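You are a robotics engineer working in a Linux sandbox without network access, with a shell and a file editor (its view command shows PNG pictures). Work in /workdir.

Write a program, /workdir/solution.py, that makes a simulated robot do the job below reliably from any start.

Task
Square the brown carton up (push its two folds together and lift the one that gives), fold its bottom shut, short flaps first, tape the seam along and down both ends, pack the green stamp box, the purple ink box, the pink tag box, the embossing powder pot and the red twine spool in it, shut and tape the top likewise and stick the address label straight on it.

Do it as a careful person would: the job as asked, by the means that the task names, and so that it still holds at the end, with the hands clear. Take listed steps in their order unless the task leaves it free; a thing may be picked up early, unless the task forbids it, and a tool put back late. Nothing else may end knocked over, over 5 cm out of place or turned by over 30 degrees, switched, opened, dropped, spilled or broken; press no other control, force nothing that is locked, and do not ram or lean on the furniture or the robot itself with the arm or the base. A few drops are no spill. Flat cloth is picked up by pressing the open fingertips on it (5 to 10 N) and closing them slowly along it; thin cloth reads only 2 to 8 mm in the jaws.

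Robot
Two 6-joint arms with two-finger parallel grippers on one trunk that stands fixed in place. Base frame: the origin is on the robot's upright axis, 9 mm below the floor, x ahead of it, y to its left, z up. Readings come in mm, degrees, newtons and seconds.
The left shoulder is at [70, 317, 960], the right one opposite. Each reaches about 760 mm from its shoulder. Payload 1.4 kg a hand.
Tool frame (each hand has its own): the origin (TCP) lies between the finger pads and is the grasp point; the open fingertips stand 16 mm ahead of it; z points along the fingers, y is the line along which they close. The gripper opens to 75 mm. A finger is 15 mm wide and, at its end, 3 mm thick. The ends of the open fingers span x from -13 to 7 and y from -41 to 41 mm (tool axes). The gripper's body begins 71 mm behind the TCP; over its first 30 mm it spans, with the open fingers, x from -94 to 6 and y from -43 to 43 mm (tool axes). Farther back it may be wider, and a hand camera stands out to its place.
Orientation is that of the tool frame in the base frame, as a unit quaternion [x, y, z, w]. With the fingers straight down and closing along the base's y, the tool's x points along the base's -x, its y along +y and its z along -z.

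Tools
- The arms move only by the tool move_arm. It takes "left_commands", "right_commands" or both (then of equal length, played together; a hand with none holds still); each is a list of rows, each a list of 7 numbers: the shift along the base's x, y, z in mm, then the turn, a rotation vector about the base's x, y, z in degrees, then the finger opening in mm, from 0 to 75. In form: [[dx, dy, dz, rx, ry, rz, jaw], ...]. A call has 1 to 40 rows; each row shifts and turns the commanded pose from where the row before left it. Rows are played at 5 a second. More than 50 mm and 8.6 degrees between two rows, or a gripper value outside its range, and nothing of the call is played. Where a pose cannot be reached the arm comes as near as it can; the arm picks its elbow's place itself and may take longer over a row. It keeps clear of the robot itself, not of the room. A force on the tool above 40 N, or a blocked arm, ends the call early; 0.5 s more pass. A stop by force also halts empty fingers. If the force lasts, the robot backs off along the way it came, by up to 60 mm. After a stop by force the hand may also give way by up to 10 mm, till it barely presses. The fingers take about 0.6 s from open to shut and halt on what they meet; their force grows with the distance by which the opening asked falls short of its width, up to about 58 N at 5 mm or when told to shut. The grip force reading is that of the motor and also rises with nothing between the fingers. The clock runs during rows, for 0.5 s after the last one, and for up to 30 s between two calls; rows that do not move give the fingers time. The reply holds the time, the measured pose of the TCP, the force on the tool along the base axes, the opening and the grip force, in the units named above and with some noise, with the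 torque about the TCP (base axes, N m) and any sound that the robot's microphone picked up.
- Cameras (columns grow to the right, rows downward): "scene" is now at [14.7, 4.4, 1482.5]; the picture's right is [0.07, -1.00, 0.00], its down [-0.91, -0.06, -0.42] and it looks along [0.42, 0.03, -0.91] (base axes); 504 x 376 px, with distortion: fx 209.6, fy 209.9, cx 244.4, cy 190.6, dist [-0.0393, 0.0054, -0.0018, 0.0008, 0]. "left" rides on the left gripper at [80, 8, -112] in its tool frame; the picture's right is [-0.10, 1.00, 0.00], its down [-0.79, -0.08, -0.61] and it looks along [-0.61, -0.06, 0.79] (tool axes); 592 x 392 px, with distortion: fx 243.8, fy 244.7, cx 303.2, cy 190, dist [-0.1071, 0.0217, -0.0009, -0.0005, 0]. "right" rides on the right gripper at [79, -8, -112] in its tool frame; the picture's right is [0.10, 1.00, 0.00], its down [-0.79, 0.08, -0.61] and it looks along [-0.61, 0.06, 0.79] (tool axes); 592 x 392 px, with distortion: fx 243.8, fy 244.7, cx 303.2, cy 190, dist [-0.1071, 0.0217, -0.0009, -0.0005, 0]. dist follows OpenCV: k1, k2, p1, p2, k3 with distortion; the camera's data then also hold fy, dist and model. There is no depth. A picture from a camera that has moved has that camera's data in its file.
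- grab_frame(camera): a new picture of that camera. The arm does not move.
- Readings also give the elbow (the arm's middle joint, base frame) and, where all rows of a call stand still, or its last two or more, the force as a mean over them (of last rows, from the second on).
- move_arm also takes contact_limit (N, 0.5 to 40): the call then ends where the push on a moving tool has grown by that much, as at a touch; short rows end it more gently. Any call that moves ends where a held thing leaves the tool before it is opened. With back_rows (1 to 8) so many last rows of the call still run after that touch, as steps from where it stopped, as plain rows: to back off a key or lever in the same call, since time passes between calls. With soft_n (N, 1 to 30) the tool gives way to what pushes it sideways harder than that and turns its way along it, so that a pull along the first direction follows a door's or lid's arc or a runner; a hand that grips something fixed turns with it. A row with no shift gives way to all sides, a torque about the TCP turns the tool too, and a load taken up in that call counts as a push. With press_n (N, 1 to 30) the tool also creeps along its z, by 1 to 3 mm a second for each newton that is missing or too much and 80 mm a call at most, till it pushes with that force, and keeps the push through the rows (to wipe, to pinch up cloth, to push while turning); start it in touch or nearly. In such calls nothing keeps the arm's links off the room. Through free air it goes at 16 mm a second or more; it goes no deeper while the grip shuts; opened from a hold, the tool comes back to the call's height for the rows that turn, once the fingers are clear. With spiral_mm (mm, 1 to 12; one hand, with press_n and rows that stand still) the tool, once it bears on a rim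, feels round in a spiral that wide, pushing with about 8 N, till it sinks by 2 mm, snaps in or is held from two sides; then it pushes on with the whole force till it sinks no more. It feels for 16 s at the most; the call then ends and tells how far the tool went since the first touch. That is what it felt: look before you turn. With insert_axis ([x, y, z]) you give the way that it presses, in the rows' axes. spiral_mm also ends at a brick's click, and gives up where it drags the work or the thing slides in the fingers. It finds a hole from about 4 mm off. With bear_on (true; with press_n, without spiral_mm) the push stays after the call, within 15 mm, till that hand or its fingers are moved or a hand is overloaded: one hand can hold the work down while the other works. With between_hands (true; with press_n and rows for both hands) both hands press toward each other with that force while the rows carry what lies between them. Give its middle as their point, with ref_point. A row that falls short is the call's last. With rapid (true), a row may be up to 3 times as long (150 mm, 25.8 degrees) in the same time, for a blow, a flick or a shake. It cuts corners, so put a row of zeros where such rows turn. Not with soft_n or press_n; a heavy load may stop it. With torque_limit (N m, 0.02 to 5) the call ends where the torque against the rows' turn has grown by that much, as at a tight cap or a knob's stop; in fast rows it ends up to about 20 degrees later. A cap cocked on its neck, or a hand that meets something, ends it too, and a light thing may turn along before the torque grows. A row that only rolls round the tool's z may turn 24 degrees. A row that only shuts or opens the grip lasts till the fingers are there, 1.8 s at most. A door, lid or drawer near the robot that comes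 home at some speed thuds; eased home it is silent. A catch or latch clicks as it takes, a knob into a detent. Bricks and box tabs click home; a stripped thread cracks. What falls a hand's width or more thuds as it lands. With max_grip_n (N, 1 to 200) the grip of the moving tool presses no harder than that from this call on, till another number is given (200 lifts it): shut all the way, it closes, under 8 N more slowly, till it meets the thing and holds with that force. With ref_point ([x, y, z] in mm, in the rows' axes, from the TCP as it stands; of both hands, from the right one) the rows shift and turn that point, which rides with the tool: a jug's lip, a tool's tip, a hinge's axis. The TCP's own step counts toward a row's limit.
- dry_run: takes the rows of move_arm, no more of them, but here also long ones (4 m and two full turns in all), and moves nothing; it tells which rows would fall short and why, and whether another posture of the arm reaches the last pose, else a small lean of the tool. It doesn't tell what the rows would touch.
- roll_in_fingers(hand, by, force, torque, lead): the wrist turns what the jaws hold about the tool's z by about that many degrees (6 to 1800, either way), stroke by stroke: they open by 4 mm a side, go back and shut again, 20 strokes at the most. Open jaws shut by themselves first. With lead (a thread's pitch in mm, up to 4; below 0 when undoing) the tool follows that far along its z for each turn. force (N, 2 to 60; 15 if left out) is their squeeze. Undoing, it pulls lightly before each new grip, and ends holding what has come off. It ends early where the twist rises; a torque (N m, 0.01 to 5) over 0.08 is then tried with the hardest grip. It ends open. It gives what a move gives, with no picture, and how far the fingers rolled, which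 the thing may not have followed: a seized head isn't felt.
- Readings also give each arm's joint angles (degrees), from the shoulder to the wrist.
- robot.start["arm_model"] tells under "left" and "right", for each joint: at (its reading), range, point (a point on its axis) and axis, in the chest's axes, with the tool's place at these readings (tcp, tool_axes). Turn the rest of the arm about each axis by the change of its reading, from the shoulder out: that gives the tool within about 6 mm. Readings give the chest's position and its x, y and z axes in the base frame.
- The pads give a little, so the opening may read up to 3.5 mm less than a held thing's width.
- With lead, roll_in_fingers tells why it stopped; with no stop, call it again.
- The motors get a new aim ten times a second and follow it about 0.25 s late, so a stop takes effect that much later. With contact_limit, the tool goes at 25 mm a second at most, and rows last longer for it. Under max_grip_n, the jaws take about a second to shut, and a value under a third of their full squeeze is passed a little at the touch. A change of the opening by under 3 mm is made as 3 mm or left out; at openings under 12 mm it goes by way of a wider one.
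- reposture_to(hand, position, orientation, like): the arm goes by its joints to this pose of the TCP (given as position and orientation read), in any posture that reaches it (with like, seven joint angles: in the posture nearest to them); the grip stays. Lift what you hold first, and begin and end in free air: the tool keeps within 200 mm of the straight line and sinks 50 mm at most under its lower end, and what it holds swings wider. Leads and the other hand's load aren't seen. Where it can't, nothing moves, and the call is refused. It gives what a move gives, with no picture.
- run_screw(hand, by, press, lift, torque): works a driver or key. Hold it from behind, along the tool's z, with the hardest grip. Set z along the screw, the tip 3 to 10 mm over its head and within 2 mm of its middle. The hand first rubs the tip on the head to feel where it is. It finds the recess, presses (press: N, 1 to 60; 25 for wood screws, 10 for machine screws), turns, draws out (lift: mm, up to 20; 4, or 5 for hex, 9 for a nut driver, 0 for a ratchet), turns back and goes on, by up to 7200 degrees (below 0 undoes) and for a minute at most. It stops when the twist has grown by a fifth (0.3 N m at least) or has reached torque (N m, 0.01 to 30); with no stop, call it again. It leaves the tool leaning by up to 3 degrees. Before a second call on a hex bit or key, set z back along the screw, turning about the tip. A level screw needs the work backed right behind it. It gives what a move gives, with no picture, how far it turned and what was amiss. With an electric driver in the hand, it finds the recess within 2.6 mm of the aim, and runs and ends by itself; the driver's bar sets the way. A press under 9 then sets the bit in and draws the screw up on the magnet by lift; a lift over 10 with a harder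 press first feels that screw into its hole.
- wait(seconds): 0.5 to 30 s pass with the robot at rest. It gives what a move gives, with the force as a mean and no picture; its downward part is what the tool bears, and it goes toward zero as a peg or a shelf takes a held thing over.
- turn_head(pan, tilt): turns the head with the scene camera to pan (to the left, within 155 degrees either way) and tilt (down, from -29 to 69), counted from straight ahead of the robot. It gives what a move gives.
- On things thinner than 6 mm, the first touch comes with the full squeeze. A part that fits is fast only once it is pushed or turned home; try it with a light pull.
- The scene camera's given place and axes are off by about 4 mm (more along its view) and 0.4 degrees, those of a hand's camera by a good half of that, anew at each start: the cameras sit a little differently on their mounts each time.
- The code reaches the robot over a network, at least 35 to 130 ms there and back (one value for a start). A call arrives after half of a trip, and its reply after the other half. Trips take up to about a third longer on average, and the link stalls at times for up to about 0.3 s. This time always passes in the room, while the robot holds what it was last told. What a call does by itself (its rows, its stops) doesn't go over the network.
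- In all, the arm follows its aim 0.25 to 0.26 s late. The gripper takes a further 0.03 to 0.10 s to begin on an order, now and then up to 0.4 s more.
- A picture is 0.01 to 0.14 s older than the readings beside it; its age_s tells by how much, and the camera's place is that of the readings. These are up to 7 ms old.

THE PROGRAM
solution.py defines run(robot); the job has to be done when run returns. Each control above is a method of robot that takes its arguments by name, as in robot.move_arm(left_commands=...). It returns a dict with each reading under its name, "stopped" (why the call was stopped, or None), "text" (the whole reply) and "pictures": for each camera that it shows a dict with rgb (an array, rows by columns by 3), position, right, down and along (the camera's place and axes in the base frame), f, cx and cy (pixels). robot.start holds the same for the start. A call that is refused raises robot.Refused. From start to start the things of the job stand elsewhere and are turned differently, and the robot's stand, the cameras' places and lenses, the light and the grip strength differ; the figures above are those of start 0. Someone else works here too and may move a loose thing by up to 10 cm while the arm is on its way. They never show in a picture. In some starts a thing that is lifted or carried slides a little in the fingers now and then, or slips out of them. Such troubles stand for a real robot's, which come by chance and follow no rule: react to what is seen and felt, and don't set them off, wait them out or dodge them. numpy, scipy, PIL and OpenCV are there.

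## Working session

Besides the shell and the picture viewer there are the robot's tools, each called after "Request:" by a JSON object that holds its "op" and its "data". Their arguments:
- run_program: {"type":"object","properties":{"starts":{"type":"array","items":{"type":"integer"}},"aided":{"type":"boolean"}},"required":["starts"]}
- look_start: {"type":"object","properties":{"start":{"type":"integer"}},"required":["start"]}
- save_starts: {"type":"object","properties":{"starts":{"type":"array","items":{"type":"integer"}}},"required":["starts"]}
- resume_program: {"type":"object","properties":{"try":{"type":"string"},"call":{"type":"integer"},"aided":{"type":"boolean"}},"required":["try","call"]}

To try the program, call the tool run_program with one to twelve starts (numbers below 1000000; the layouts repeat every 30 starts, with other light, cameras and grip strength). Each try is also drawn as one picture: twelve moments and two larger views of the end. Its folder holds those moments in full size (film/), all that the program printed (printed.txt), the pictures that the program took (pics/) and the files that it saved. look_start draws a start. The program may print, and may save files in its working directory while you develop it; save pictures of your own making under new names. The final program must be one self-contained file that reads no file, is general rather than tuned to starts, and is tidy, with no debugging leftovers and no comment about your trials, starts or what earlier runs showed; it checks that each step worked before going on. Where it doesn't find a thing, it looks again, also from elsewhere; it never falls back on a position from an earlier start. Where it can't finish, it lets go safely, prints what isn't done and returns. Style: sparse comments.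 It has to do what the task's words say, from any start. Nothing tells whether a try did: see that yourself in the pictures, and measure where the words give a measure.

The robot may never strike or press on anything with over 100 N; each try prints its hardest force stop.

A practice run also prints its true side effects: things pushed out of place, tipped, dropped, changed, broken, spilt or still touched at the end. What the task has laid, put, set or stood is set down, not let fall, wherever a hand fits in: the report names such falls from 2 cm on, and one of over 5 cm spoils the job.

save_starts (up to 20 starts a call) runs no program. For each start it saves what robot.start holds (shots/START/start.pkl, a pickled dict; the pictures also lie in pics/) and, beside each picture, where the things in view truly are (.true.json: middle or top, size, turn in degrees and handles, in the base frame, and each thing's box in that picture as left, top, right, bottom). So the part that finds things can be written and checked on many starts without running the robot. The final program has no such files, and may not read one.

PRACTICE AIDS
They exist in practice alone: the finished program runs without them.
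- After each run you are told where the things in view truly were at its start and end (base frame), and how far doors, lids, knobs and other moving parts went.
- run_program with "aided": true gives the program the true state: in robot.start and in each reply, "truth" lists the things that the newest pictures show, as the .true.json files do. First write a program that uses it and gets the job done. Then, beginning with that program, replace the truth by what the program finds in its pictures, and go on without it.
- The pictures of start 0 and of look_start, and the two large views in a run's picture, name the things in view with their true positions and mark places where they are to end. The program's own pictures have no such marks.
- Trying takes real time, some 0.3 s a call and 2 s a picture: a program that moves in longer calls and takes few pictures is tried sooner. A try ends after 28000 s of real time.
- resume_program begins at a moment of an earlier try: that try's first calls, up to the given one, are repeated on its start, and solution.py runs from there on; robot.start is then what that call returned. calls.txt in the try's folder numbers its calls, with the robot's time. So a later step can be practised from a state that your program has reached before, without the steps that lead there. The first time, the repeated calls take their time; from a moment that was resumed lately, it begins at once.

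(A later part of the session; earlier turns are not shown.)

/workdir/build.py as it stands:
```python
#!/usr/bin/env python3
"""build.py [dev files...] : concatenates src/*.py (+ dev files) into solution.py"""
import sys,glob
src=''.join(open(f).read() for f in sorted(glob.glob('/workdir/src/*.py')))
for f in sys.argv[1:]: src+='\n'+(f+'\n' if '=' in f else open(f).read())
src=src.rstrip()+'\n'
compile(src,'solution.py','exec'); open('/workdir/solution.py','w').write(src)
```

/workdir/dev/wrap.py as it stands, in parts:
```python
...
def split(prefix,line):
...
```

View /workdir/v/m.png

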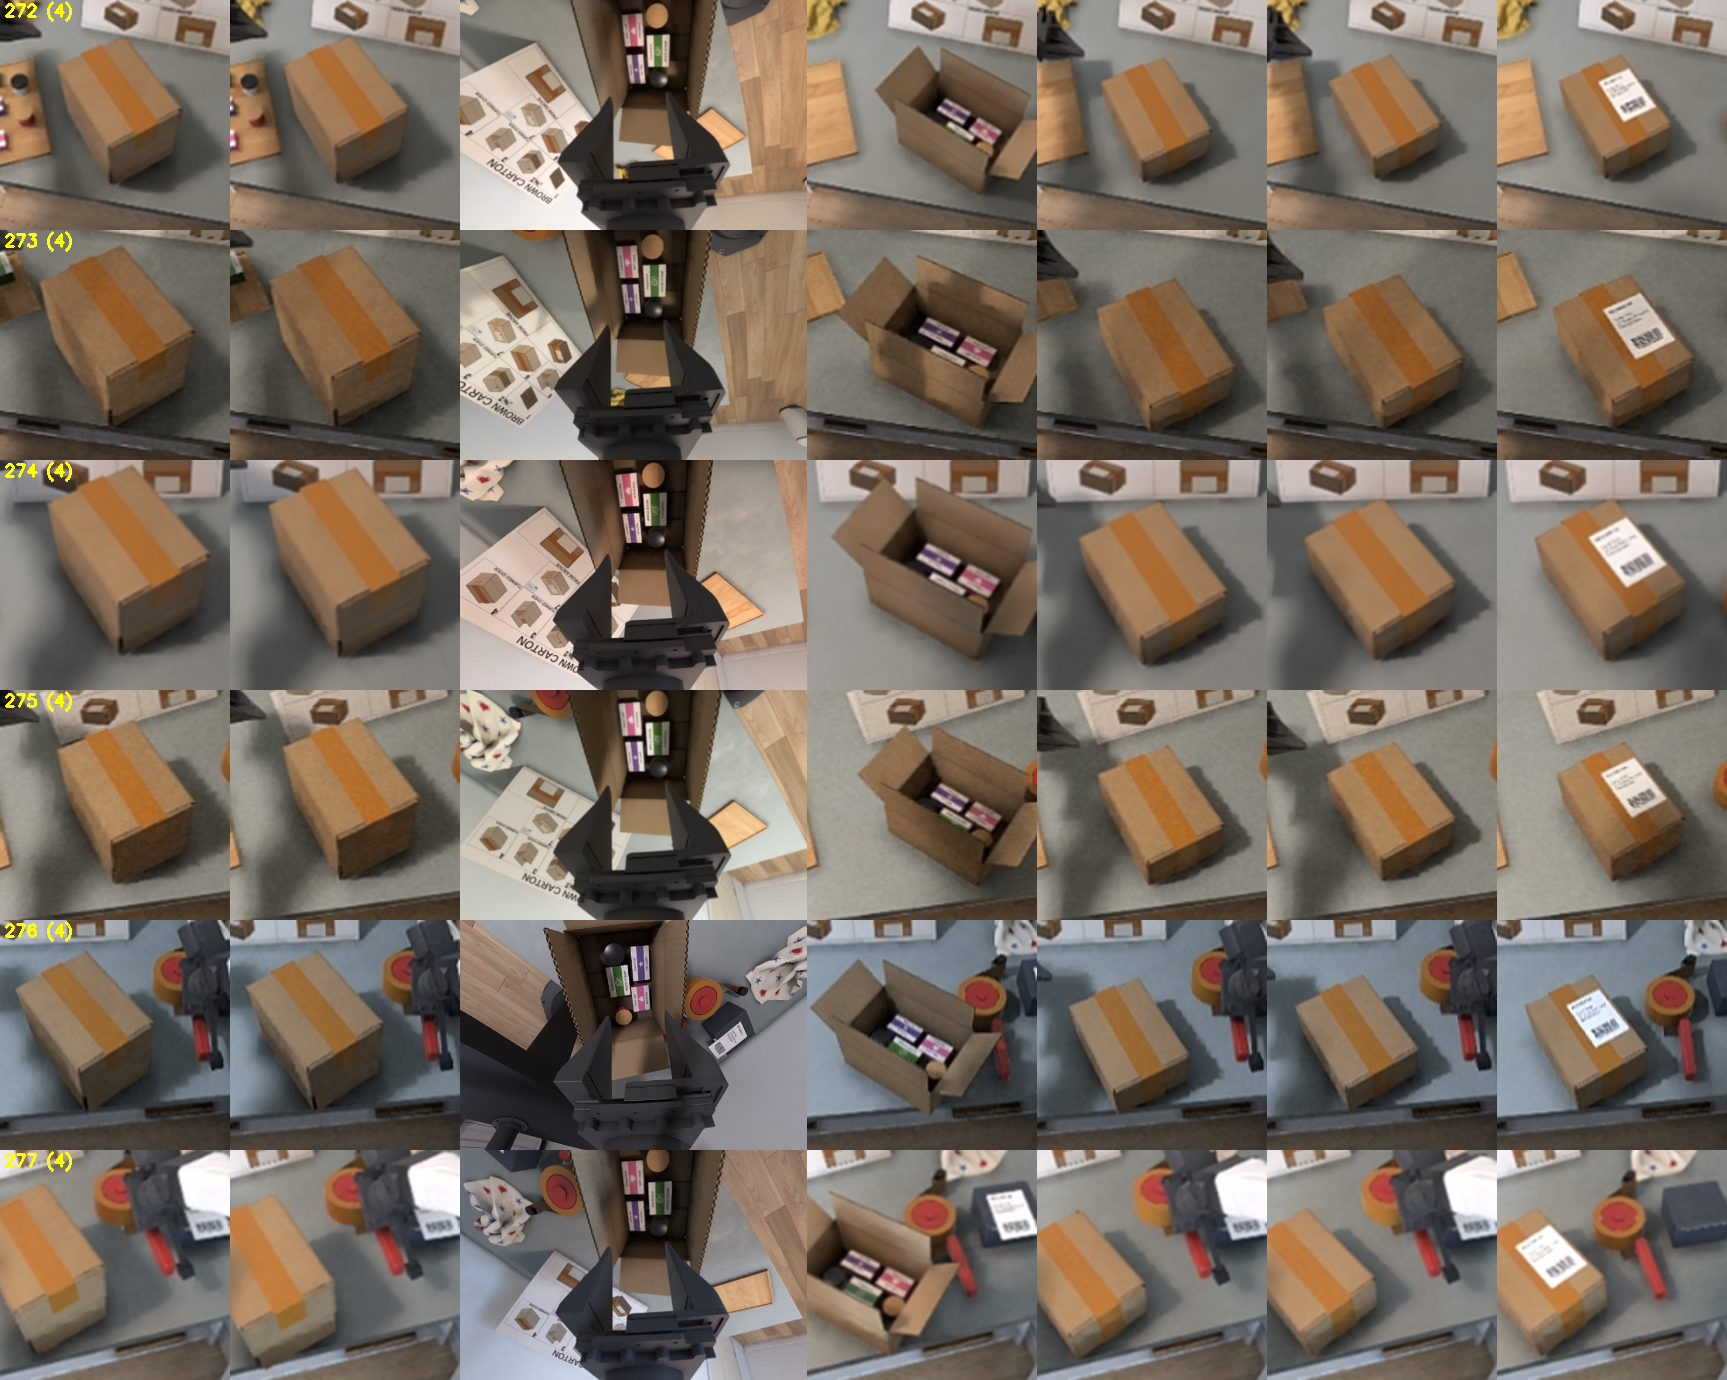

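View /workdir/v/m2.png

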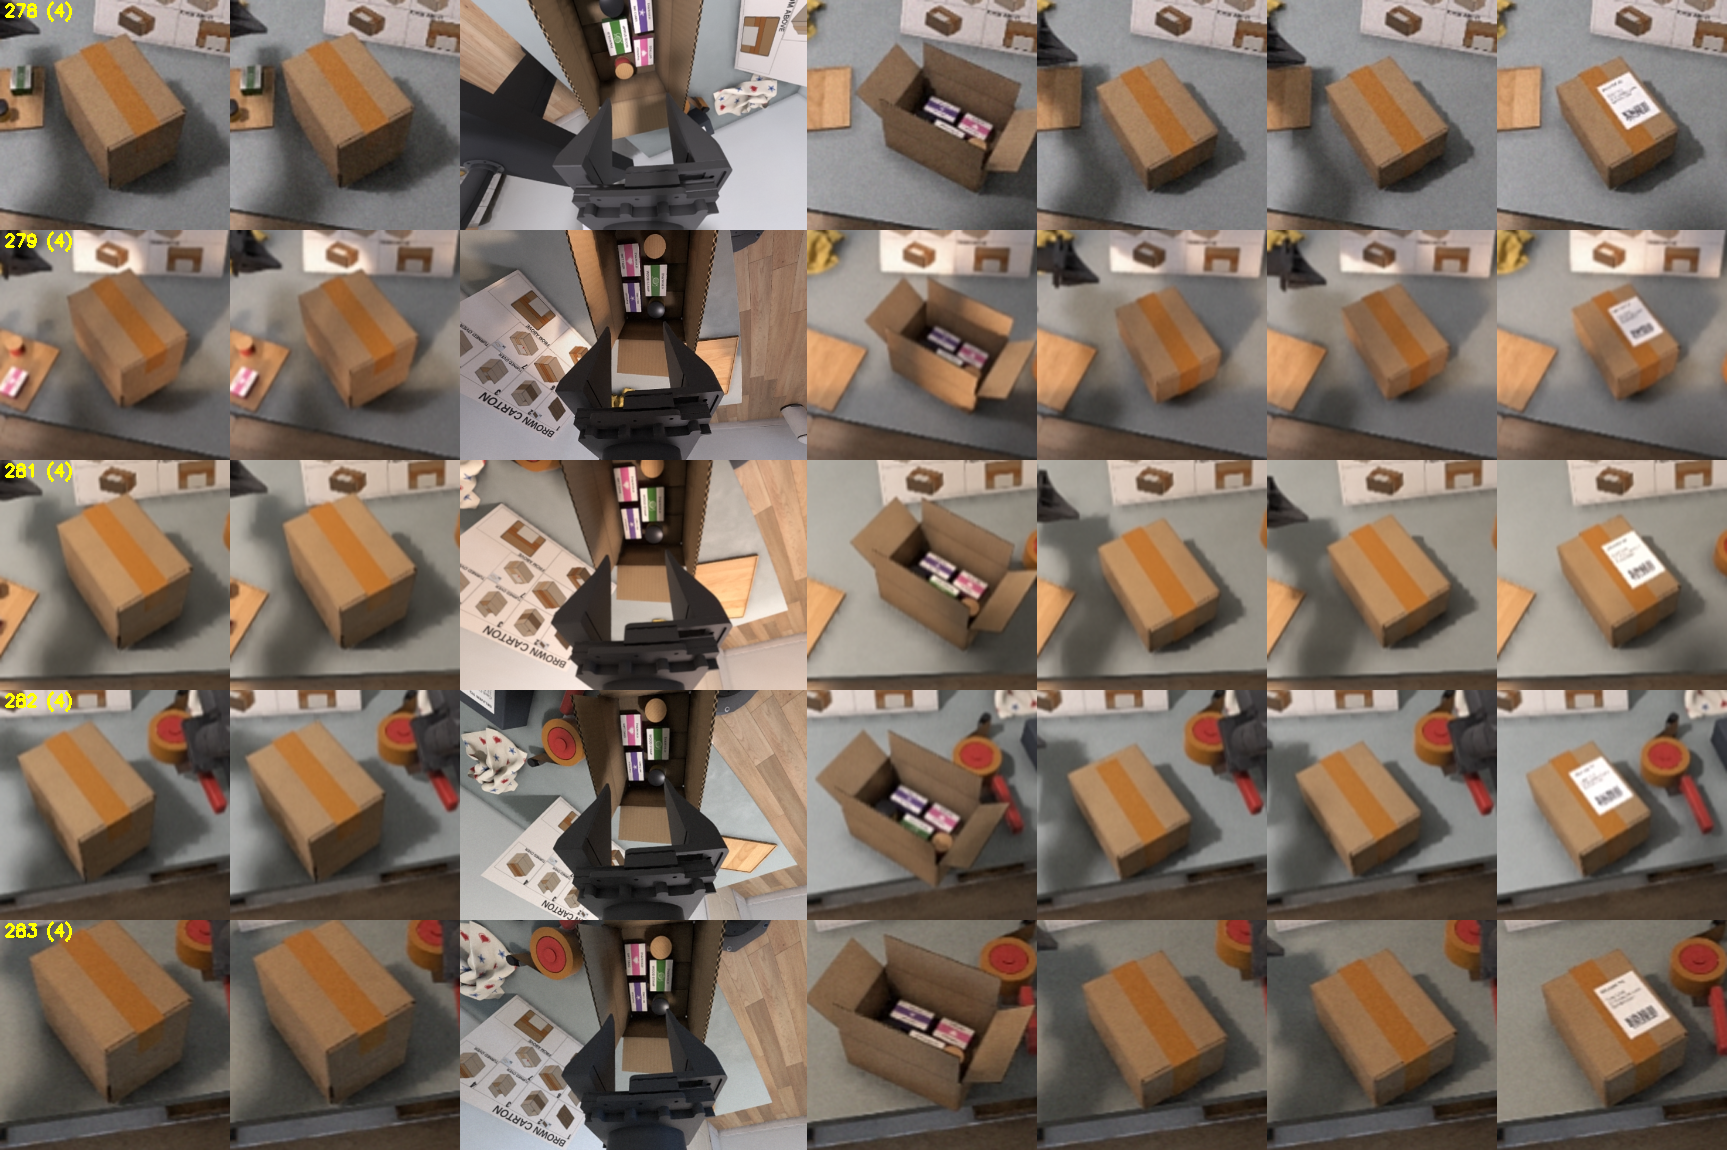

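```bash
cd /workdir && ls runs/109_start280 && ls runs/109_start280/pics | grep png | tail -50 | tr '\n' ' ' && tail -90 runs/109_start280/calls.txt | cut -c1-200; cat dev.sh; cat dev/sc.py; cat dev/lg.sh
```

```text
calls.txt
film
film.png
pics
printed.txt
solution.py
285_scene.png 287_scene.png 288_right.png 296_scene.png 301_scene.png 303_scene.png 308_scene.png 310_scene.png 316_scene.png 317_left.png 318_right.png 320_scene.png 326_scene.png 327_left.png 328_right.png 330_scene.png 335_scene.png 337_scene.png 342_scene.png 343_right.png 345_scene.png 350_scene.png 351_right.png 353_left.png 362_left.png 364_left.png 373_scene.png 374_right.png 380_left.png 382_left.png 397_left.png 405_scene.png 406_right.png 412_left.png 414_left.png 422_scene.png 423_right.png 429_left.png 431_left.png 440_left.png 445_left.png 449_left.png 451_left.png 460_left.png 464_left.png 469_left.png 471_left.png 475_left.png 479_left.png 481_left.png 375 694.5 s move_arm
376 695.2 s move_arm
377 696.8 s move_arm
378 699.4 s move_arm
379 701.1 s move_arm
380 706.9 s move_arm
381 707.0 s grab_frame
382 707.0 s grab_frame
383 710.4 s move_arm
384 711.2 s move_arm
385 713.5 s move_arm
386 714.7 s move_arm
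387 718.7 s move_arm
388 718.8 s grab_frame
389 724.3 s move_arm
390 724.4 s grab_frame
391 725.6 s move_arm
392 726.4 s move_arm
393 727.1 s move_arm
394 728.7 s move_arm
395 731.2 s move_arm
396 733.0 s move_arm
397 738.9 s move_arm
398 739.0 s grab_frame
399 739.1 s grab_frame
400 742.5 s move_arm
401 743.3 s move_arm
402 745.6 s move_arm
403 746.9 s move_arm
404 750.9 s move_arm
405 750.9 s grab_frame
406 755.3 s move_arm
407 755.3 s grab_frame
408 756.8 s move_arm
409 757.5 s move_arm
410 758.3 s move_arm
411 759.9 s move_arm
412 764.5 s move_arm
413 765.9 s move_arm
414 768.1 s move_arm
415 769.8 s move_arm
416 769.8 s grab_frame
417 771.3 s move_arm
418 775.3 s move_arm
419 778.6 s move_arm
420 778.7 s grab_frame
421 781.9 s move_arm
422 787.1 s move_arm
423 788.4 s move_arm
424 788.4 s grab_frame
425 790.0 s move_arm
426 790.1 s grab_frame
427 791.3 s move_arm
428 792.1 s move_arm
429 792.9 s move_arm
430 794.4 s move_arm
431 797.2 s move_arm
432 798.5 s move_arm
433 800.7 s move_arm
434 802.2 s move_arm
435 802.3 s grab_frame
436 804.0 s move_arm
437 808.1 s move_arm
438 811.4 s move_arm
439 811.4 s grab_frame
440 814.6 s move_arm
441 819.7 s move_arm
442 821.0 s move_arm
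443 821.1 s grab_frame
444 822.5 s move_arm
445 822.6 s grab_frame
446 824.1 s move_arm
447 828.1 s move_arm
448 831.4 s move_arm
449 831.4 s grab_frame
450 834.6 s move_arm
451 839.9 s move_arm
452 841.1 s move_arm
453 841.2 s grab_frame
454 842.8 s move_arm
455 842.8 s grab_frame
456 844.1 s move_arm
457 845.1 s move_arm
458 846.0 s move_arm
459 847.5 s move_arm
460 852.1 s move_arm
461 853.5 s move_arm
462 855.7 s move_arm
463 857.5 s move_arm
464 861.5 s move_arm
#!/bin/bash
# dev.sh UNTIL [run step] : builds a development solution.py; with run+step it embeds that state and prints the call to resume from
cd /workdir; R='""'
if [ -n "$2" ]; then R=$(python3 -c "
import base64,zlib;print(repr(base64.b64encode(zlib.compress(open('runs/$2/state$3.pkl','rb').read())).decode()))")
OMP_NUM_THREADS=1 python3 -c "
exec(open('dev/lib.py').read()); print('resume at call',load('runs/$2/state$3.pkl')[1])"; fi
echo "RESUME=$R" > /tmp/res.py; ./build.py /tmp/res.py "UNTIL=$1" dev/hooks.py $EXTRA
#!/usr/bin/env python3
"""sc.py RUNDIR FIRST [COUNT] : montage of the scene pictures from that number on"""
import sys,glob,cv2,numpy as np
d,first=sys.argv[1],int(sys.argv[2]); n=int(sys.argv[3]) if len(sys.argv)>3 else 12
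fs=[f for f in sorted(glob.glob(f'/workdir/runs/{d}/pics/*_scene.png')) if int(f.split('/')[-1].split('_')[0])>=first][:n]
ims=[]
for f in fs:
    im=cv2.resize(cv2.imread(f)[60:320,90:420],None,fx=1.1,fy=1.1,interpolation=cv2.INTER_CUBIC); cv2.putText(im,f.split('/')[-1][:3],(4,16),0,.55,(0,255,255),2); ims.append(im)
ims+=[0*ims[0]]*(-len(ims)%4)
cv2.imwrite(sys.argv[4] if len(sys.argv)>4 else '/workdir/v/m.png',np.vstack([np.hstack(ims[i:i+4]) for i in range(0,len(ims),4)]))
#!/usr/bin/env python3
"""lg.sh RUN STEP [starts] : compact logs from that step on (env TO=n stop, W width, G=regex keep, V=regex drop)"""
import sys,glob,re,os
R,S,*N=sys.argv[1:]; E=os.environ.get
for d in [d for n in N or ['*'] for d in sorted(glob.glob(f'/workdir/runs/{R}_*start{n}'))]:
    print('==',d.split('start')[-1]); on=False; out=[]
    for l in open(d+'/log.txt'):
        m=re.search(r'STEP (\d+)',l)
        if m: on=int(S)<=int(m[1])<int(E('TO',99))
        if not on or l[0] in ' \n' or 'Traceback' in l or not re.search(E('G','.'),l) or re.search(E('V','^$'),l): continue
        l=re.sub(r' t\d+ +',' ',l.rstrip()); l=re.sub(r' d \[[^]]*\]|fit carton |np.float64','',l).replace(' ]',']').replace(', ',',')
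        l=re.sub(r'-?\d+\.\d(?!\d)|-?\d\d+\.\d\d',lambda m:str(round(float(m[0]))),l)
        if ' crack ' in l: print('%s:%s/%s'%tuple(l.split()[2:5]),end=' ')
        else: print(l[:int(E('W',150))])
```

```bash
cd /workdir && python3 - <<'E'
import cv2,numpy as np,glob
fs=[f for f in sorted(glob.glob('runs/109_start280/pics/*_left.png')) if int(f.split('/')[-1][:3])>=429]
ims=[]
for f in fs:
    im=cv2.imread(f); im=cv2.resize(im,None,fx=.75,fy=.75); cv2.putText(im,f.split('/')[-1][:3],(4,16),0,.55,(0,255,255),2); ims.append(im)
ims+=[0*ims[0]]*(-len(ims)%4)
cv2.imwrite('v/m.png',np.vstack([np.hstack(ims[i:i+4]) for i in range(0,len(ims),4)]))
E
cat dev/hooks.py; grep -n "class Spool" -A40 src/f_things.py | head -80; grep -n "spool" src/*.py
```

```text
# ---- dev hooks (never in the final program)
import pickle, base64, zlib, io, time, traceback
np.set_printoptions(precision=1, suppress=True, linewidth=220)
_D = dict(n=0, t=0, k=0, truth={})
def log(*a):
    s = " ".join(" ".join(str(x).split()) if isinstance(x, np.ndarray) else '%.2f' % x if isinstance(x, float) else str(x) for x in a).replace('[ ', '[').replace('. ', ' ').replace('.]', ']')
    with open("log.txt", "a") as f: f.write('%d t%.0f %s\n' % (_D['n'], _D['t'], s))
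class _Spy:
    def __init__(s, r): s.r = r; s.start = r.start; s.Refused = r.Refused
    def __getattr__(s, name):
        def f(**kw):
            r = getattr(s.r, name)(**kw); _D['n'] += 1; _D['t'] = r.get('time_s', _D['t'])
            for t in r.get('truth') or []: _D['truth'][t['name']] = dict(t, n=_D['n'])
            odd = {k: r[k] for k in r if k not in ('text', 'time_s', 'chest position', 'chest axes', 'head pan, tilt', 'truth', 'pictures', 'taken', 'stops so far', 'hardest press of base, trunk or arm so far') and r[k] is not None and not k.endswith(('_position', '_orientation', '_ft_force', '_wrist_torque', '_width', '_grasp_force', '_joint angles', '_elbow', "tool's z of", 'mean force'))}
            for h in 'left','right':
                if name!='grab_frame' and norm(vec(*r.get(h+'_ft_force',(0,0,0))))>28: log('  FORCE',h,r[h+'_ft_force'],r[h+'_joint angles'])
            if odd: log('  !!', odd)
            return r
        return f
def _strip(v):
    w = object.__new__(View); w.__dict__ = {k: x for k, x in v.__dict__.items() if k not in ('bot', 'arm', 'colours', 'clear')}; return w
class _P(pickle.Pickler):
    def persistent_id(s, o):
        if isinstance(o, _Spy): return '_robot'
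        if (isinstance(o, type) or type(o) is type(log)) and globals().get(o.__name__) is o and o.__module__ == log.__module__: return o.__name__
class _U(pickle.Unpickler):
    def persistent_load(s, name): return globals().get(name)
def dump(o, fn):
    with open(fn, 'wb') as f: _P(f).dump(o)
def _overlay(v, solids, size=400):
    c = np.vstack([s.corners for s in solids]); p = (c.min(0) + c.max(0)) / 2; r = max(norm(c - p).max(), 60)
    u = v.project(p); s = size / 2.2 / (r * v.K[0, 0] / norm(p - v.eye)); M = np.array([[s, 0, size / 2 - s * u[0]], [0, s, size / 2 - s * u[1]]])
    im = cv2.warpAffine(np.ascontiguousarray(v.rgb[..., ::-1]), M, (size, size), flags=cv2.INTER_CUBIC); o = Outline(v, solids, 4)
    for u, i, s in zip(v.project(o.points) @ M[:, :2].T + M[:, 2], o.inner, o.support() if len(o.points) else []):
        cv2.circle(im, tuple((u * 16).astype(int)), 10, (255, 255, 0) if i else (0, 255, 0) if s > .3 else (0, 0, 255), -1, cv2.LINE_AA, 4)
    return im
def snap(views, solids): cv2.imwrite('g%03d.jpg' % _D['n'], np.hstack([_overlay(v, solids) for v in views[:3]])); dump((solids, [_strip(v) for v in views]), 'g%03d.pkl' % _D['n'])
def _true(name):
    T = {k: t for k, t in _D['truth'].items() if t['n'] > _D['n'] - 3}
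    if name == 'carton':
        t = T.get('brown carton inside')
        return (str(t['top']) + ' %d ' % t['yaw'] if t else '') + ' '.join('%s=%d' % (''.join(w[0] for w in n.split()[2:]).upper()[:2], t['now']) for n, t in sorted(T.items()) if 'now' in t and abs(t['now']) > 1.5 and 'back wall' not in n and 'right wall' not in n and not (abs(t['now'] - 90) < 1.1 and ('left' in n or 'right' in n)))
    return [(t.get('handles', [t['centre']])[0], t['yaw']) for k, t in T.items() if name in k] or ''
def _watch(cls):
    old = cls.fit
    def fit(self, views, *a, **kw):
        before = self.values.copy(); ok = old(self, views, *a, **kw)
        if type(self).fit is fit:
            log('  fit', self.name, 'ok' if ok else 'NO', float(self.score), self.values, 'd', (self.values - before)[:4], _true(self.name))
            fn = 'f%03d_%s' % (_D['n'], self.name.split()[0])
            cv2.imwrite(fn + '.jpg', np.hstack([_overlay(v, self.solids) for v in views[:3]]))
            dump((self, before, [_strip(v) for v in views[:3]], a, kw), fn + '.pkl')
        return ok
    cls.fit = fit
def run(robot):
    for cls in (Thing, Carton): _watch(cls)
    globals()['_robot'] = spy = _Spy(robot)
    if RESUME:
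        job, _D['n'], first = _U(io.BytesIO(zlib.decompress(base64.b64decode(RESUME)))).load()
    else: job, first = Job(spy), 0
    _cal = calibrate
    def cal(bot, views):
        r = _cal(bot, views); dump([_strip(v) for v in views], 'survey.pkl'); log('  cal', bot.left.offset, bot.right.offset); return r
    globals()['calibrate'] = cal
    try:
        for i, (words, step) in enumerate(job.steps() + [('end', lambda: None)]):
            if i < first: continue
            dump((job, _D['n'], i), 'state%d.pkl' % i)
            if i > UNTIL: break
            log('STEP', i, words); step()
        print('reached', i, _D['n'], _D['t'])
    except Exception as e:
        log('FAILED', traceback.format_exc(-3)); print('FAILED', i, _D['n'], repr(e))
src/f_things.py:63:def spool_shape(T):
src/f_things.py:83:            drum("embossing powder pot", pot_shape, 0.4), drum("red twine spool", spool_shape, 0.25),
```

View /workdir/v/m.png

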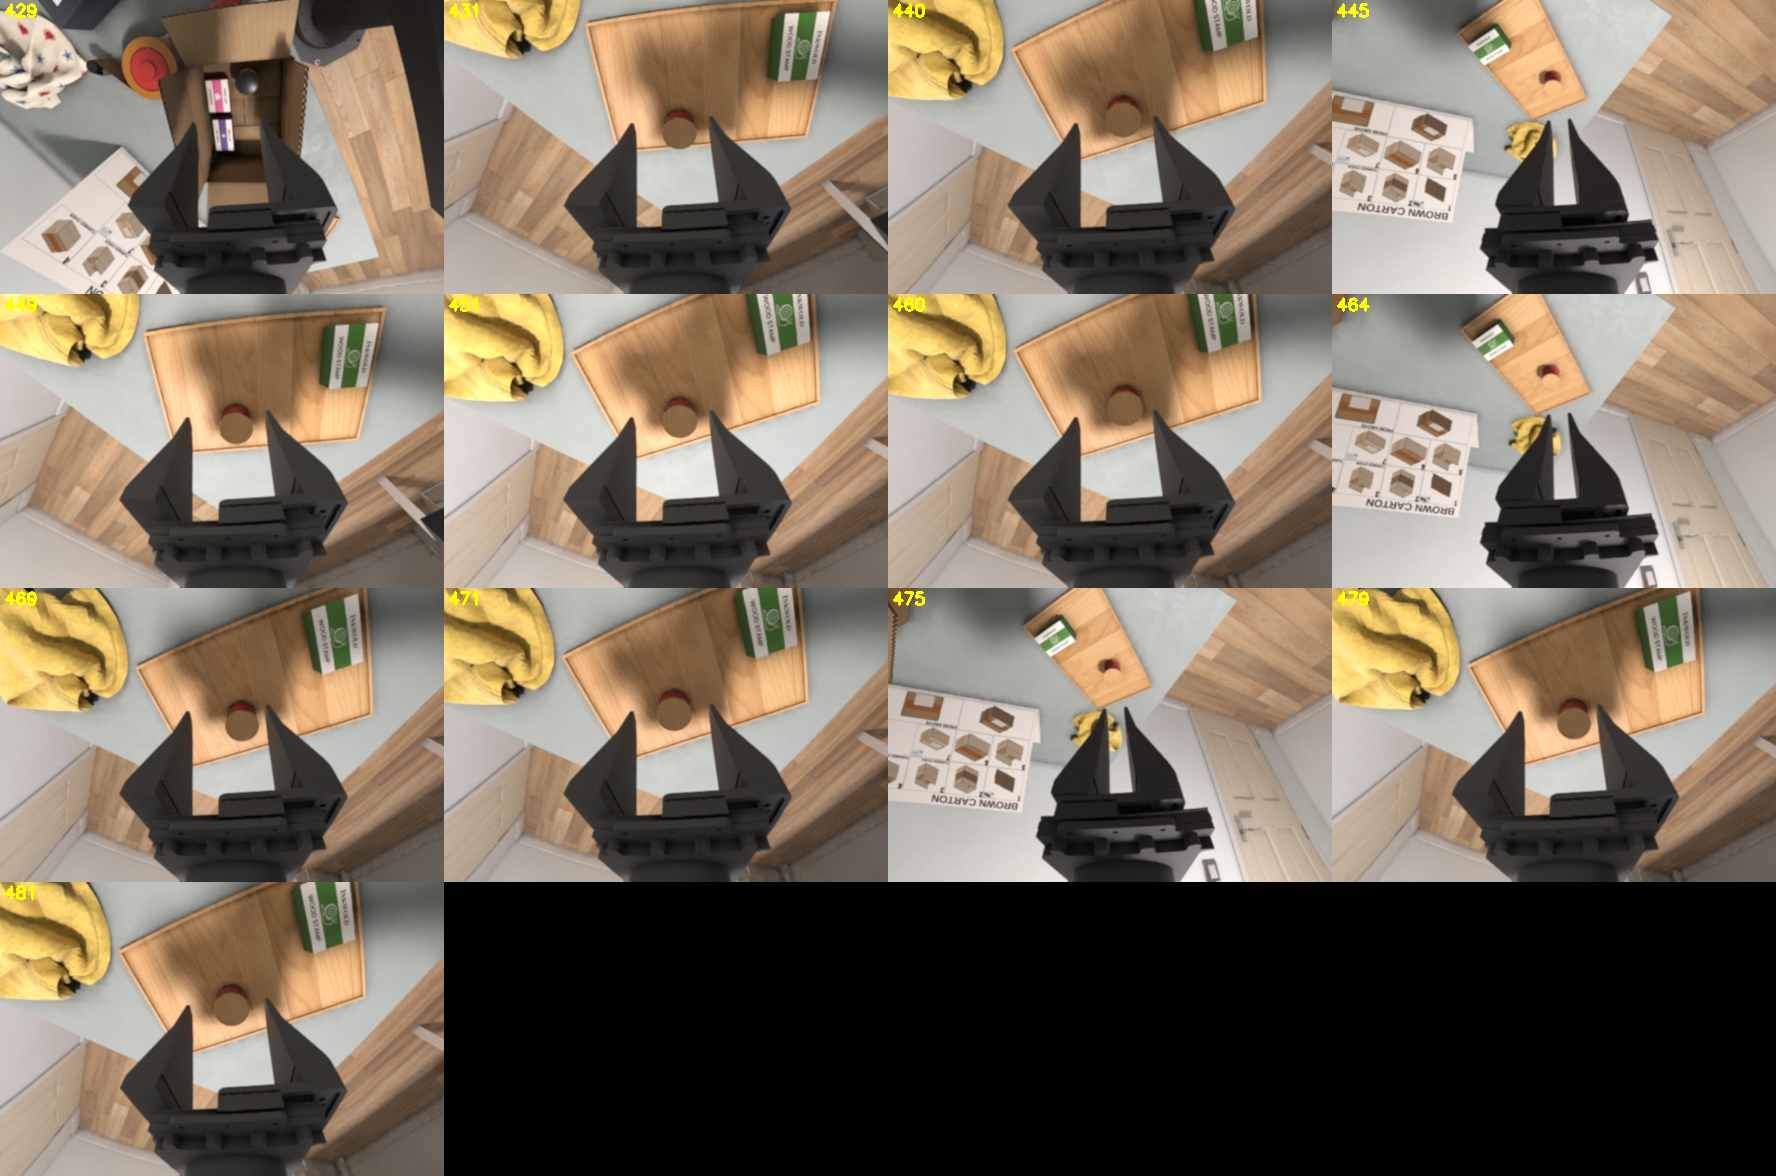

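```bash
cd /workdir && sed -n 50,95p src/f_things.py; grep -n "def approach" -A32 src/*.py | cut -d- -f3- ; grep -n "def insist" -A28 src/*.py| cut -d- -f3-; grep -n "def settle" -A22 src/*.py| cut -d- -f3-; grep -n "def steps" -A16 src/z_job.py; for d in runs/106_* runs/100_* runs/099_*; do grep -h -A6 "plan red" $d/log.txt | grep -E "gripped|cannot" | tr '\n' '|' | cut -c1-200; echo " $d"; done; ./dev.sh 6
```

```text
    return [Solid(T, height / 2 * Z, size, colour + " white"),
            Solid(T, height * Z, (length, 0.38 * width, 0.3), colour)]


def plain_box_shape(size, colour, T):
    return [Solid(T, size[2] / 2 * Z, size, colour)]


def pot_shape(T):
    body, lid = (None, "dark") if T[2, 2] > 0.7 else ("gold white", "black dark" if T[2, 2] > -0.7 else None)
    return [Solid(T, 14 * Z, (40, 40, 28), body, DRUM), Solid(T, 33 * Z, (41, 41, 10), lid, DRUM)]


def spool_shape(T):
    return [Solid(T, 20 * Z, (37, 37, 34), "red", DRUM), Solid(T, 38.5 * Z, (40, 40, 3), "wood", DRUM)]


def tape_gun(place):
    return Thing("tape gun", gun_shape, place, 10, 360,
                 toppled=[partial(toppled, gun_shape, rest) for rest in GUN_RESTS[1:]])


def goods(place):
    """In the order of packing."""
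    def box(name, *size):
        sides = [partial(plain_box_shape, vec(*size)[order], name.split()[0])
                 for order in ([0, 2, 1], [1, 2, 0], [0, 1, 2])]
        return Thing(name, partial(box_shape, size, name.split()[0]), place, 6, toppled=sides)

    def drum(name, shape, need):
        return Thing(name, shape, place, 5, 0, need, [partial(toppled, shape, rest) for rest in DRUM_RESTS])

    return [box("purple ink box", 70, 38, 26), box("pink tag box", 62, 42, 22),
            drum("embossing powder pot", pot_shape, 0.4), drum("red twine spool", spool_shape, 0.25),
            box("green stamp box", 66, 46, 30)]


class Carton(Thing):
    """The squared carton. Its x runs along the seam; its upper flaps are those at +x, +y, -x and -y."""

    def __init__(self, place, lying=True, bottom_shut=False):
        super().__init__("carton", None, (*place, 0, 0, 0, 0), 12, need=0.27)
        self.lying, self.bottom_shut, self.table = lying, bottom_shut, place[2]

    def shape(self, values):
        foot = 4 if self.bottom_shut else FLAP
src/g_bench.py:93:    def approach(self, thing, hover, *cameras, jaw=0):
        """Brings the hands near a thing, and follows it if it turns out to lie elsewhere."""
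        if thing.lost:
            self.search(thing)
        for _ in range(4):
            before = thing.frame
            self.reach(hover(), jaw)
            if not thing.fit(self.look(*cameras)):
                self.search(thing)
                self.reach(hover(), jaw)
            if norm((thing.frame - before)[:2, 3]) < 12 and norm(turn_between(before, thing.frame)) < 6:
                return
        raise Failed(f"the {thing.name} does not stay in place")

    def gauge(self, arm, *cameras, droop=2):
        """Measures how the held thing lies in the fingers; gives how well it is seen there."""
        def lie(slip):
            return T @ pose(slip[:3], from_rotvec(slip[3:])) @ inv(arm.grasp)

        def shape(slip):
            return arm.thing.parts(lie(slip))

        views, T, fits = self.look(*cameras), arm.pose, {}
        for turn in sorted(range(-49, 50, 7), key=abs):
            slip = refine(views, shape, vec(0, 0, 0, 0, turn, 0), vec(5, 1, 5, droop, 5, 2), 7)
            fits[agreement(views, shape(slip)) - 0.005 * min(abs(slip[4]), 10)] = slip
            if len(fits) > 2 and max(fits) > 0.44:
                break
        log("  gauge", max(fits), fits[max(fits)]); snap(views, shape(fits[max(fits)]))
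        if max(fits) > 0.33:
            arm.hold_as(inv(lie(fits[max(fits)])) @ T)
        return max(fits)

src/g_bench.py:126:    def insist(self, action, *arguments):
        for last in False, False, False, True:
            try:
                return action(*arguments)
            except Failed as trouble:
                log("  TROUBLE", trouble)
                if last:
                    raise

    def depth(self, points):
        return apply(inv(self.edge), points[..., :3])[..., 0]

    def survey(self):
        self.call("turn_head", pan=0, tilt=55)
        views = []
        for posture in SURVEY:
            self.reach_both(lambda arm: arm.kin.fk(arm.mirrored(posture)))
            views += self.look(*self.arms)
        self.park()
        views += self.look()
        calibrate(self, views)
        for arm in self.arms:
            arm.goal = arm.pose
            arm.track = arm.kin.solve(arm.goal)[0]
        self.take_stock(views)

    def take_stock(self, views):
        def best_for(thing, count):
            corners = np.vstack([solid.corners for solid in thing.solids])
src/c_bot.py:202:    def settle(self, *arms, times=2):
        """Takes out what friction and load leave between the goal and the pose reached."""
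        for _ in range(times):
            for arm in arms:
                miss = arm.track - arm.kin.solve(arm.pose)[0]
                beyond = miss * arm.sense < 0
                arm.trim = arm.trim + np.where(beyond, miss - np.clip(miss, -FRICTION, FRICTION), miss)
                arm.sense = np.where(beyond & (abs(miss) > 0.12), np.sign(miss), arm.sense)
            self.move({arm: [arm.goal] for arm in arms})

    def travel(self, goals, fences, solids, jaw=None, haste=1):
        """Moves one arm or both to free poses, by the joints and around what is in the way."""
        def rooms(q):
            limits = np.minimum(np.minimum(q - arm.kin.low, arm.kin.high - q).min(-1), q[..., 2] - 28)
            balls = arm.kin.balls(q, arm.jaw, arm.held)[..., 6:, :]
            return arm.room(q, (), other), clearance(balls, fences), clearance(balls, solids or fences), 10 * limits

        plans = []
        for order in itertools.permutations(goals):
            paths, worst = {}, 0
            other = next((arm.balls() for arm in self.arms if arm not in goals), None)
            for arm in order:
                end = arm.kin.solve(arm.kin.nearest(goals[arm], arm.point))[0]
2:    def steps(self):
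3-        return [("look at the bench", partial(self.insist, self.survey)),
4-                ("square the carton up", self.square),
5-                ("stand it bottom up", partial(self.insist, self.stand_up)),
6-                ("fold its bottom shut", self.fold_flaps),
7-                ("tape its bottom", self.tape),
8-                ("turn it over", self.turn_over),
9-                ("pack the goods", self.pack),
10-                ("fold its top shut", self.fold_flaps),
11-                ("tape its top", self.tape),
12-                ("stick the label on", self.stick_label)]
13-
14-    def let_go(self):
15-        """Puts back what the hands hold and takes them away."""
16-        def put_label():
17-            T = self.feeder.frame @ self.laying(*LAYING[-1])
18-            self.reach({right: shifted(T, 100 * Z)})
362 t710   gripped 38.80 [-0.9 -0.1 -0.8]|
 runs/106_start219
366 t696   gripped 38.20 [-0.3 -1.5 3.6]|
 runs/106_start221
374 t738   gripped 37.70 [0.3 2.4 3.4]|
 runs/106_start222
409 t762   gripped 38.40 [0.9 -0.7 1.4]|
 runs/106_start224
372 t726   gripped 38.10 [0 1.4 3.8]|
 runs/106_start226
381 t713   gripped 38.40 [1.3 -0.2 2.5]|
 runs/106_start228
362 t696   gripped 38.60 [0.8 -0.3 0.7]|
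 runs/106_start230
402 t794   gripped 38.00 [0.9 -2.1 3.9]|
 runs/106_start233
364 t684   TROUBLE the red twine spool cannot be gripped|373 t696   gripped 37.70 [1.3 2.5 4.7]|
 runs/106_start234
375 t713   gripped 38.10 [-0.8 -1 1.3]|
 runs/106_start239
362 t687   gripped 37.20 [-2.5 1.4 7.6]|
 runs/106_start255
471 t904   gripped 38.10 [-1.8 1.6 2.8]|
 runs/106_start259
386 t742   gripped 38.10 [-0.7 2 3.7]|
 runs/100_start210
 runs/100_start213
400 t741   gripped 38.50 [-0.3 0.3 0 ]|
 runs/100_start214
372 t679   gripped 38.90 [-1.2 -1.1 0.2]|
 runs/100_start215
376 t701   gripped 38.00 [-1.3 -1.8 3.8]|
 runs/100_start216
415 t771   gripped 38.20 [-1.1 1 2.1]|
 runs/100_start217
415 t772   gripped 37.80 [-1 1.8 1.4]|
 runs/100_start218
402 t758   gripped 36.70 [-1.7 0.4 1.6]|
 runs/100_start220
388 t696   TROUBLE the red twine spool cannot be gripped|397 t711   gripped 37.70 [0.4 -0.1 1.1]|
 runs/100_start223
362 t694   gripped 38.10 [-1.3 3.7 2.5]|
 runs/100_start225
362 t699   gripped 38.50 [-1.6 -0.9 0.8]|
 runs/100_start227
452 t845   gripped 37.50 [1.2 1 4.2]|
 runs/100_start229
 runs/099_start201
 runs/099_start202
 runs/099_start203
 runs/099_start204
 runs/099_start205
 runs/099_start206
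 runs/099_start207
 runs/099_start208
 runs/099_start209
 runs/099_start210
 runs/099_start211
 runs/099_start212grep: runs/099_start201/log.txt: No such file or directory
grep: runs/099_start202/log.txt: No such file or directory
grep: runs/099_start203/log.txt: No such file or directory
grep: runs/099_start204/log.txt: No such file or directory
grep: runs/099_start205/log.txt: No such file or directory
grep: runs/099_start206/log.txt: No such file or directory
grep: runs/099_start207/log.txt: No such file or directory
grep: runs/099_start208/log.txt: No such file or directory
grep: runs/099_start209/log.txt: No such file or directory
grep: runs/099_start210/log.txt: No such file or directory
grep: runs/099_start211/log.txt: No such file or directory
grep: runs/099_start212/log.txt: No such file or directory
```

Request:
{"op": "run_program", "data": {"starts": [280], "aided": true}}

```text
start 280: the program ran to its end; ended at 897 s after 479 calls; force stops 0; side effects: none; picture: runs/110_start280/film.png
truly, at the start (base frame, mm): brown carton middle [480.0, 193.0, 744.0], turned -84.0 degrees; green stamp box middle [481.0, 388.0, 763.0], turned 139.0 degrees; brown carton inside top [435.0, 189.0, 821.0], turned -84.0 degrees; purple ink box middle [538.0, 455.0, 761.0], turned 139.0 degrees; pink tag box middle [597.0, 523.0, 759.0], turned 139.0 degrees; embossing powder pot middle [446.0, 474.0, 767.0], turned 139.0 degrees; red twine spool middle [508.0, 545.0, 768.0], turned 139.0 degrees; address label middle [510.0, -332.0, 817.0], turned -94.0 degrees; brown carton back bottom flap middle [406.0, 36.0, 753.0], turned to 0.0 degrees (shut 90.0, open 0.0); brown carton front bottom flap middle [391.0, 185.0, 744.0], turned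 to 0.0 degrees (shut 90.0, open 0.0); brown carton left bottom flap middle [392.0, 215.0, 750.0], turned to 0.0 degrees (shut 90.0, open 0.0); brown carton back wall middle [494.0, 44.0, 753.0], turned to 178.0 degrees (shut 90.0, open 0.0); brown carton left wall middle [477.0, 223.0, 750.0], turned to 2.0 degrees (shut 90.0, open 0.0); red tape gun middle [470.0, -142.0, 771.0], turned -10.0 degrees; brown carton back top flap middle [583.0, 53.0, 753.0], turned to 0.0 degrees (shut 90.0, open 0.0); order goods board middle [514.0, 481.0, 747.0], turned 139.0 degrees
truly, at the end (base frame, mm): brown carton middle [360.0, 80.0, 795.0], turned 57.0 degrees; green stamp box middle [422.0, 53.0, 763.0], turned 57.0 degrees; brown carton inside top [425.0, 38.0, 750.0], turned 57.0 degrees; purple ink box middle [486.0, 48.0, 762.0], turned 57.0 degrees; pink tag box middle [440.0, -21.0, 760.0], turned -124.0 degrees; embossing powder pot middle [454.0, 103.0, 768.0], turned 57.0 degrees; red twine spool middle [381.0, -9.0, 769.0], turned 138.0 degrees; address label middle [510.0, -332.0, 817.0], turned -94.0 degrees; brown carton front top flap middle [360.0, 80.0, 883.0], turned to -0.6 degrees (shut 90.0, open 0.0); brown carton left top flap middle [351.0, -76.0, 867.0], turned to -48.5 degrees (shut 90.0, open 0.0)
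truly, parts that move: brown carton back bottom flap turns from 90 (shut) to 0 (open) degrees: 0 at the start, -2 to 90.5 on the way, 90 at the end; brown carton front bottom flap turns from 90 (shut) to 0 (open) degrees: 0 at the start, -2 to 90.3 on the way, 90 at the end; brown carton left bottom flap turns from 90 (shut) to 0 (open) degrees: 0 at the start, 0 to 98.4 on the way, 89.7 at the end; brown carton back wall turns from 90 (shut) to 0 (open) degrees: 178 at the start, 45 to 178 on the way, 90.2 at the end; brown carton left wall turns from 90 (shut) to 0 (open) degrees: 2 at the start, 2 to 112.4 on the way, 89.8 at the end; brown carton back top flap turns from 90 (shut) to 0 (open) degrees: 0 at the start, -1.1 to 1 on the way, 0.2 at the end; brown carton left top flap turns from 90 (shut) to 0 (open) degrees: 0 at the start, -97.5 to 0.9 on the way, -48.5 at the end; brown carton front top flap turns from 90 (shut) to 0 (open) degrees: 0 at the start, -1.2 to 6.9 on the way, -0.6 at the end
reached 7 479 896.7
```

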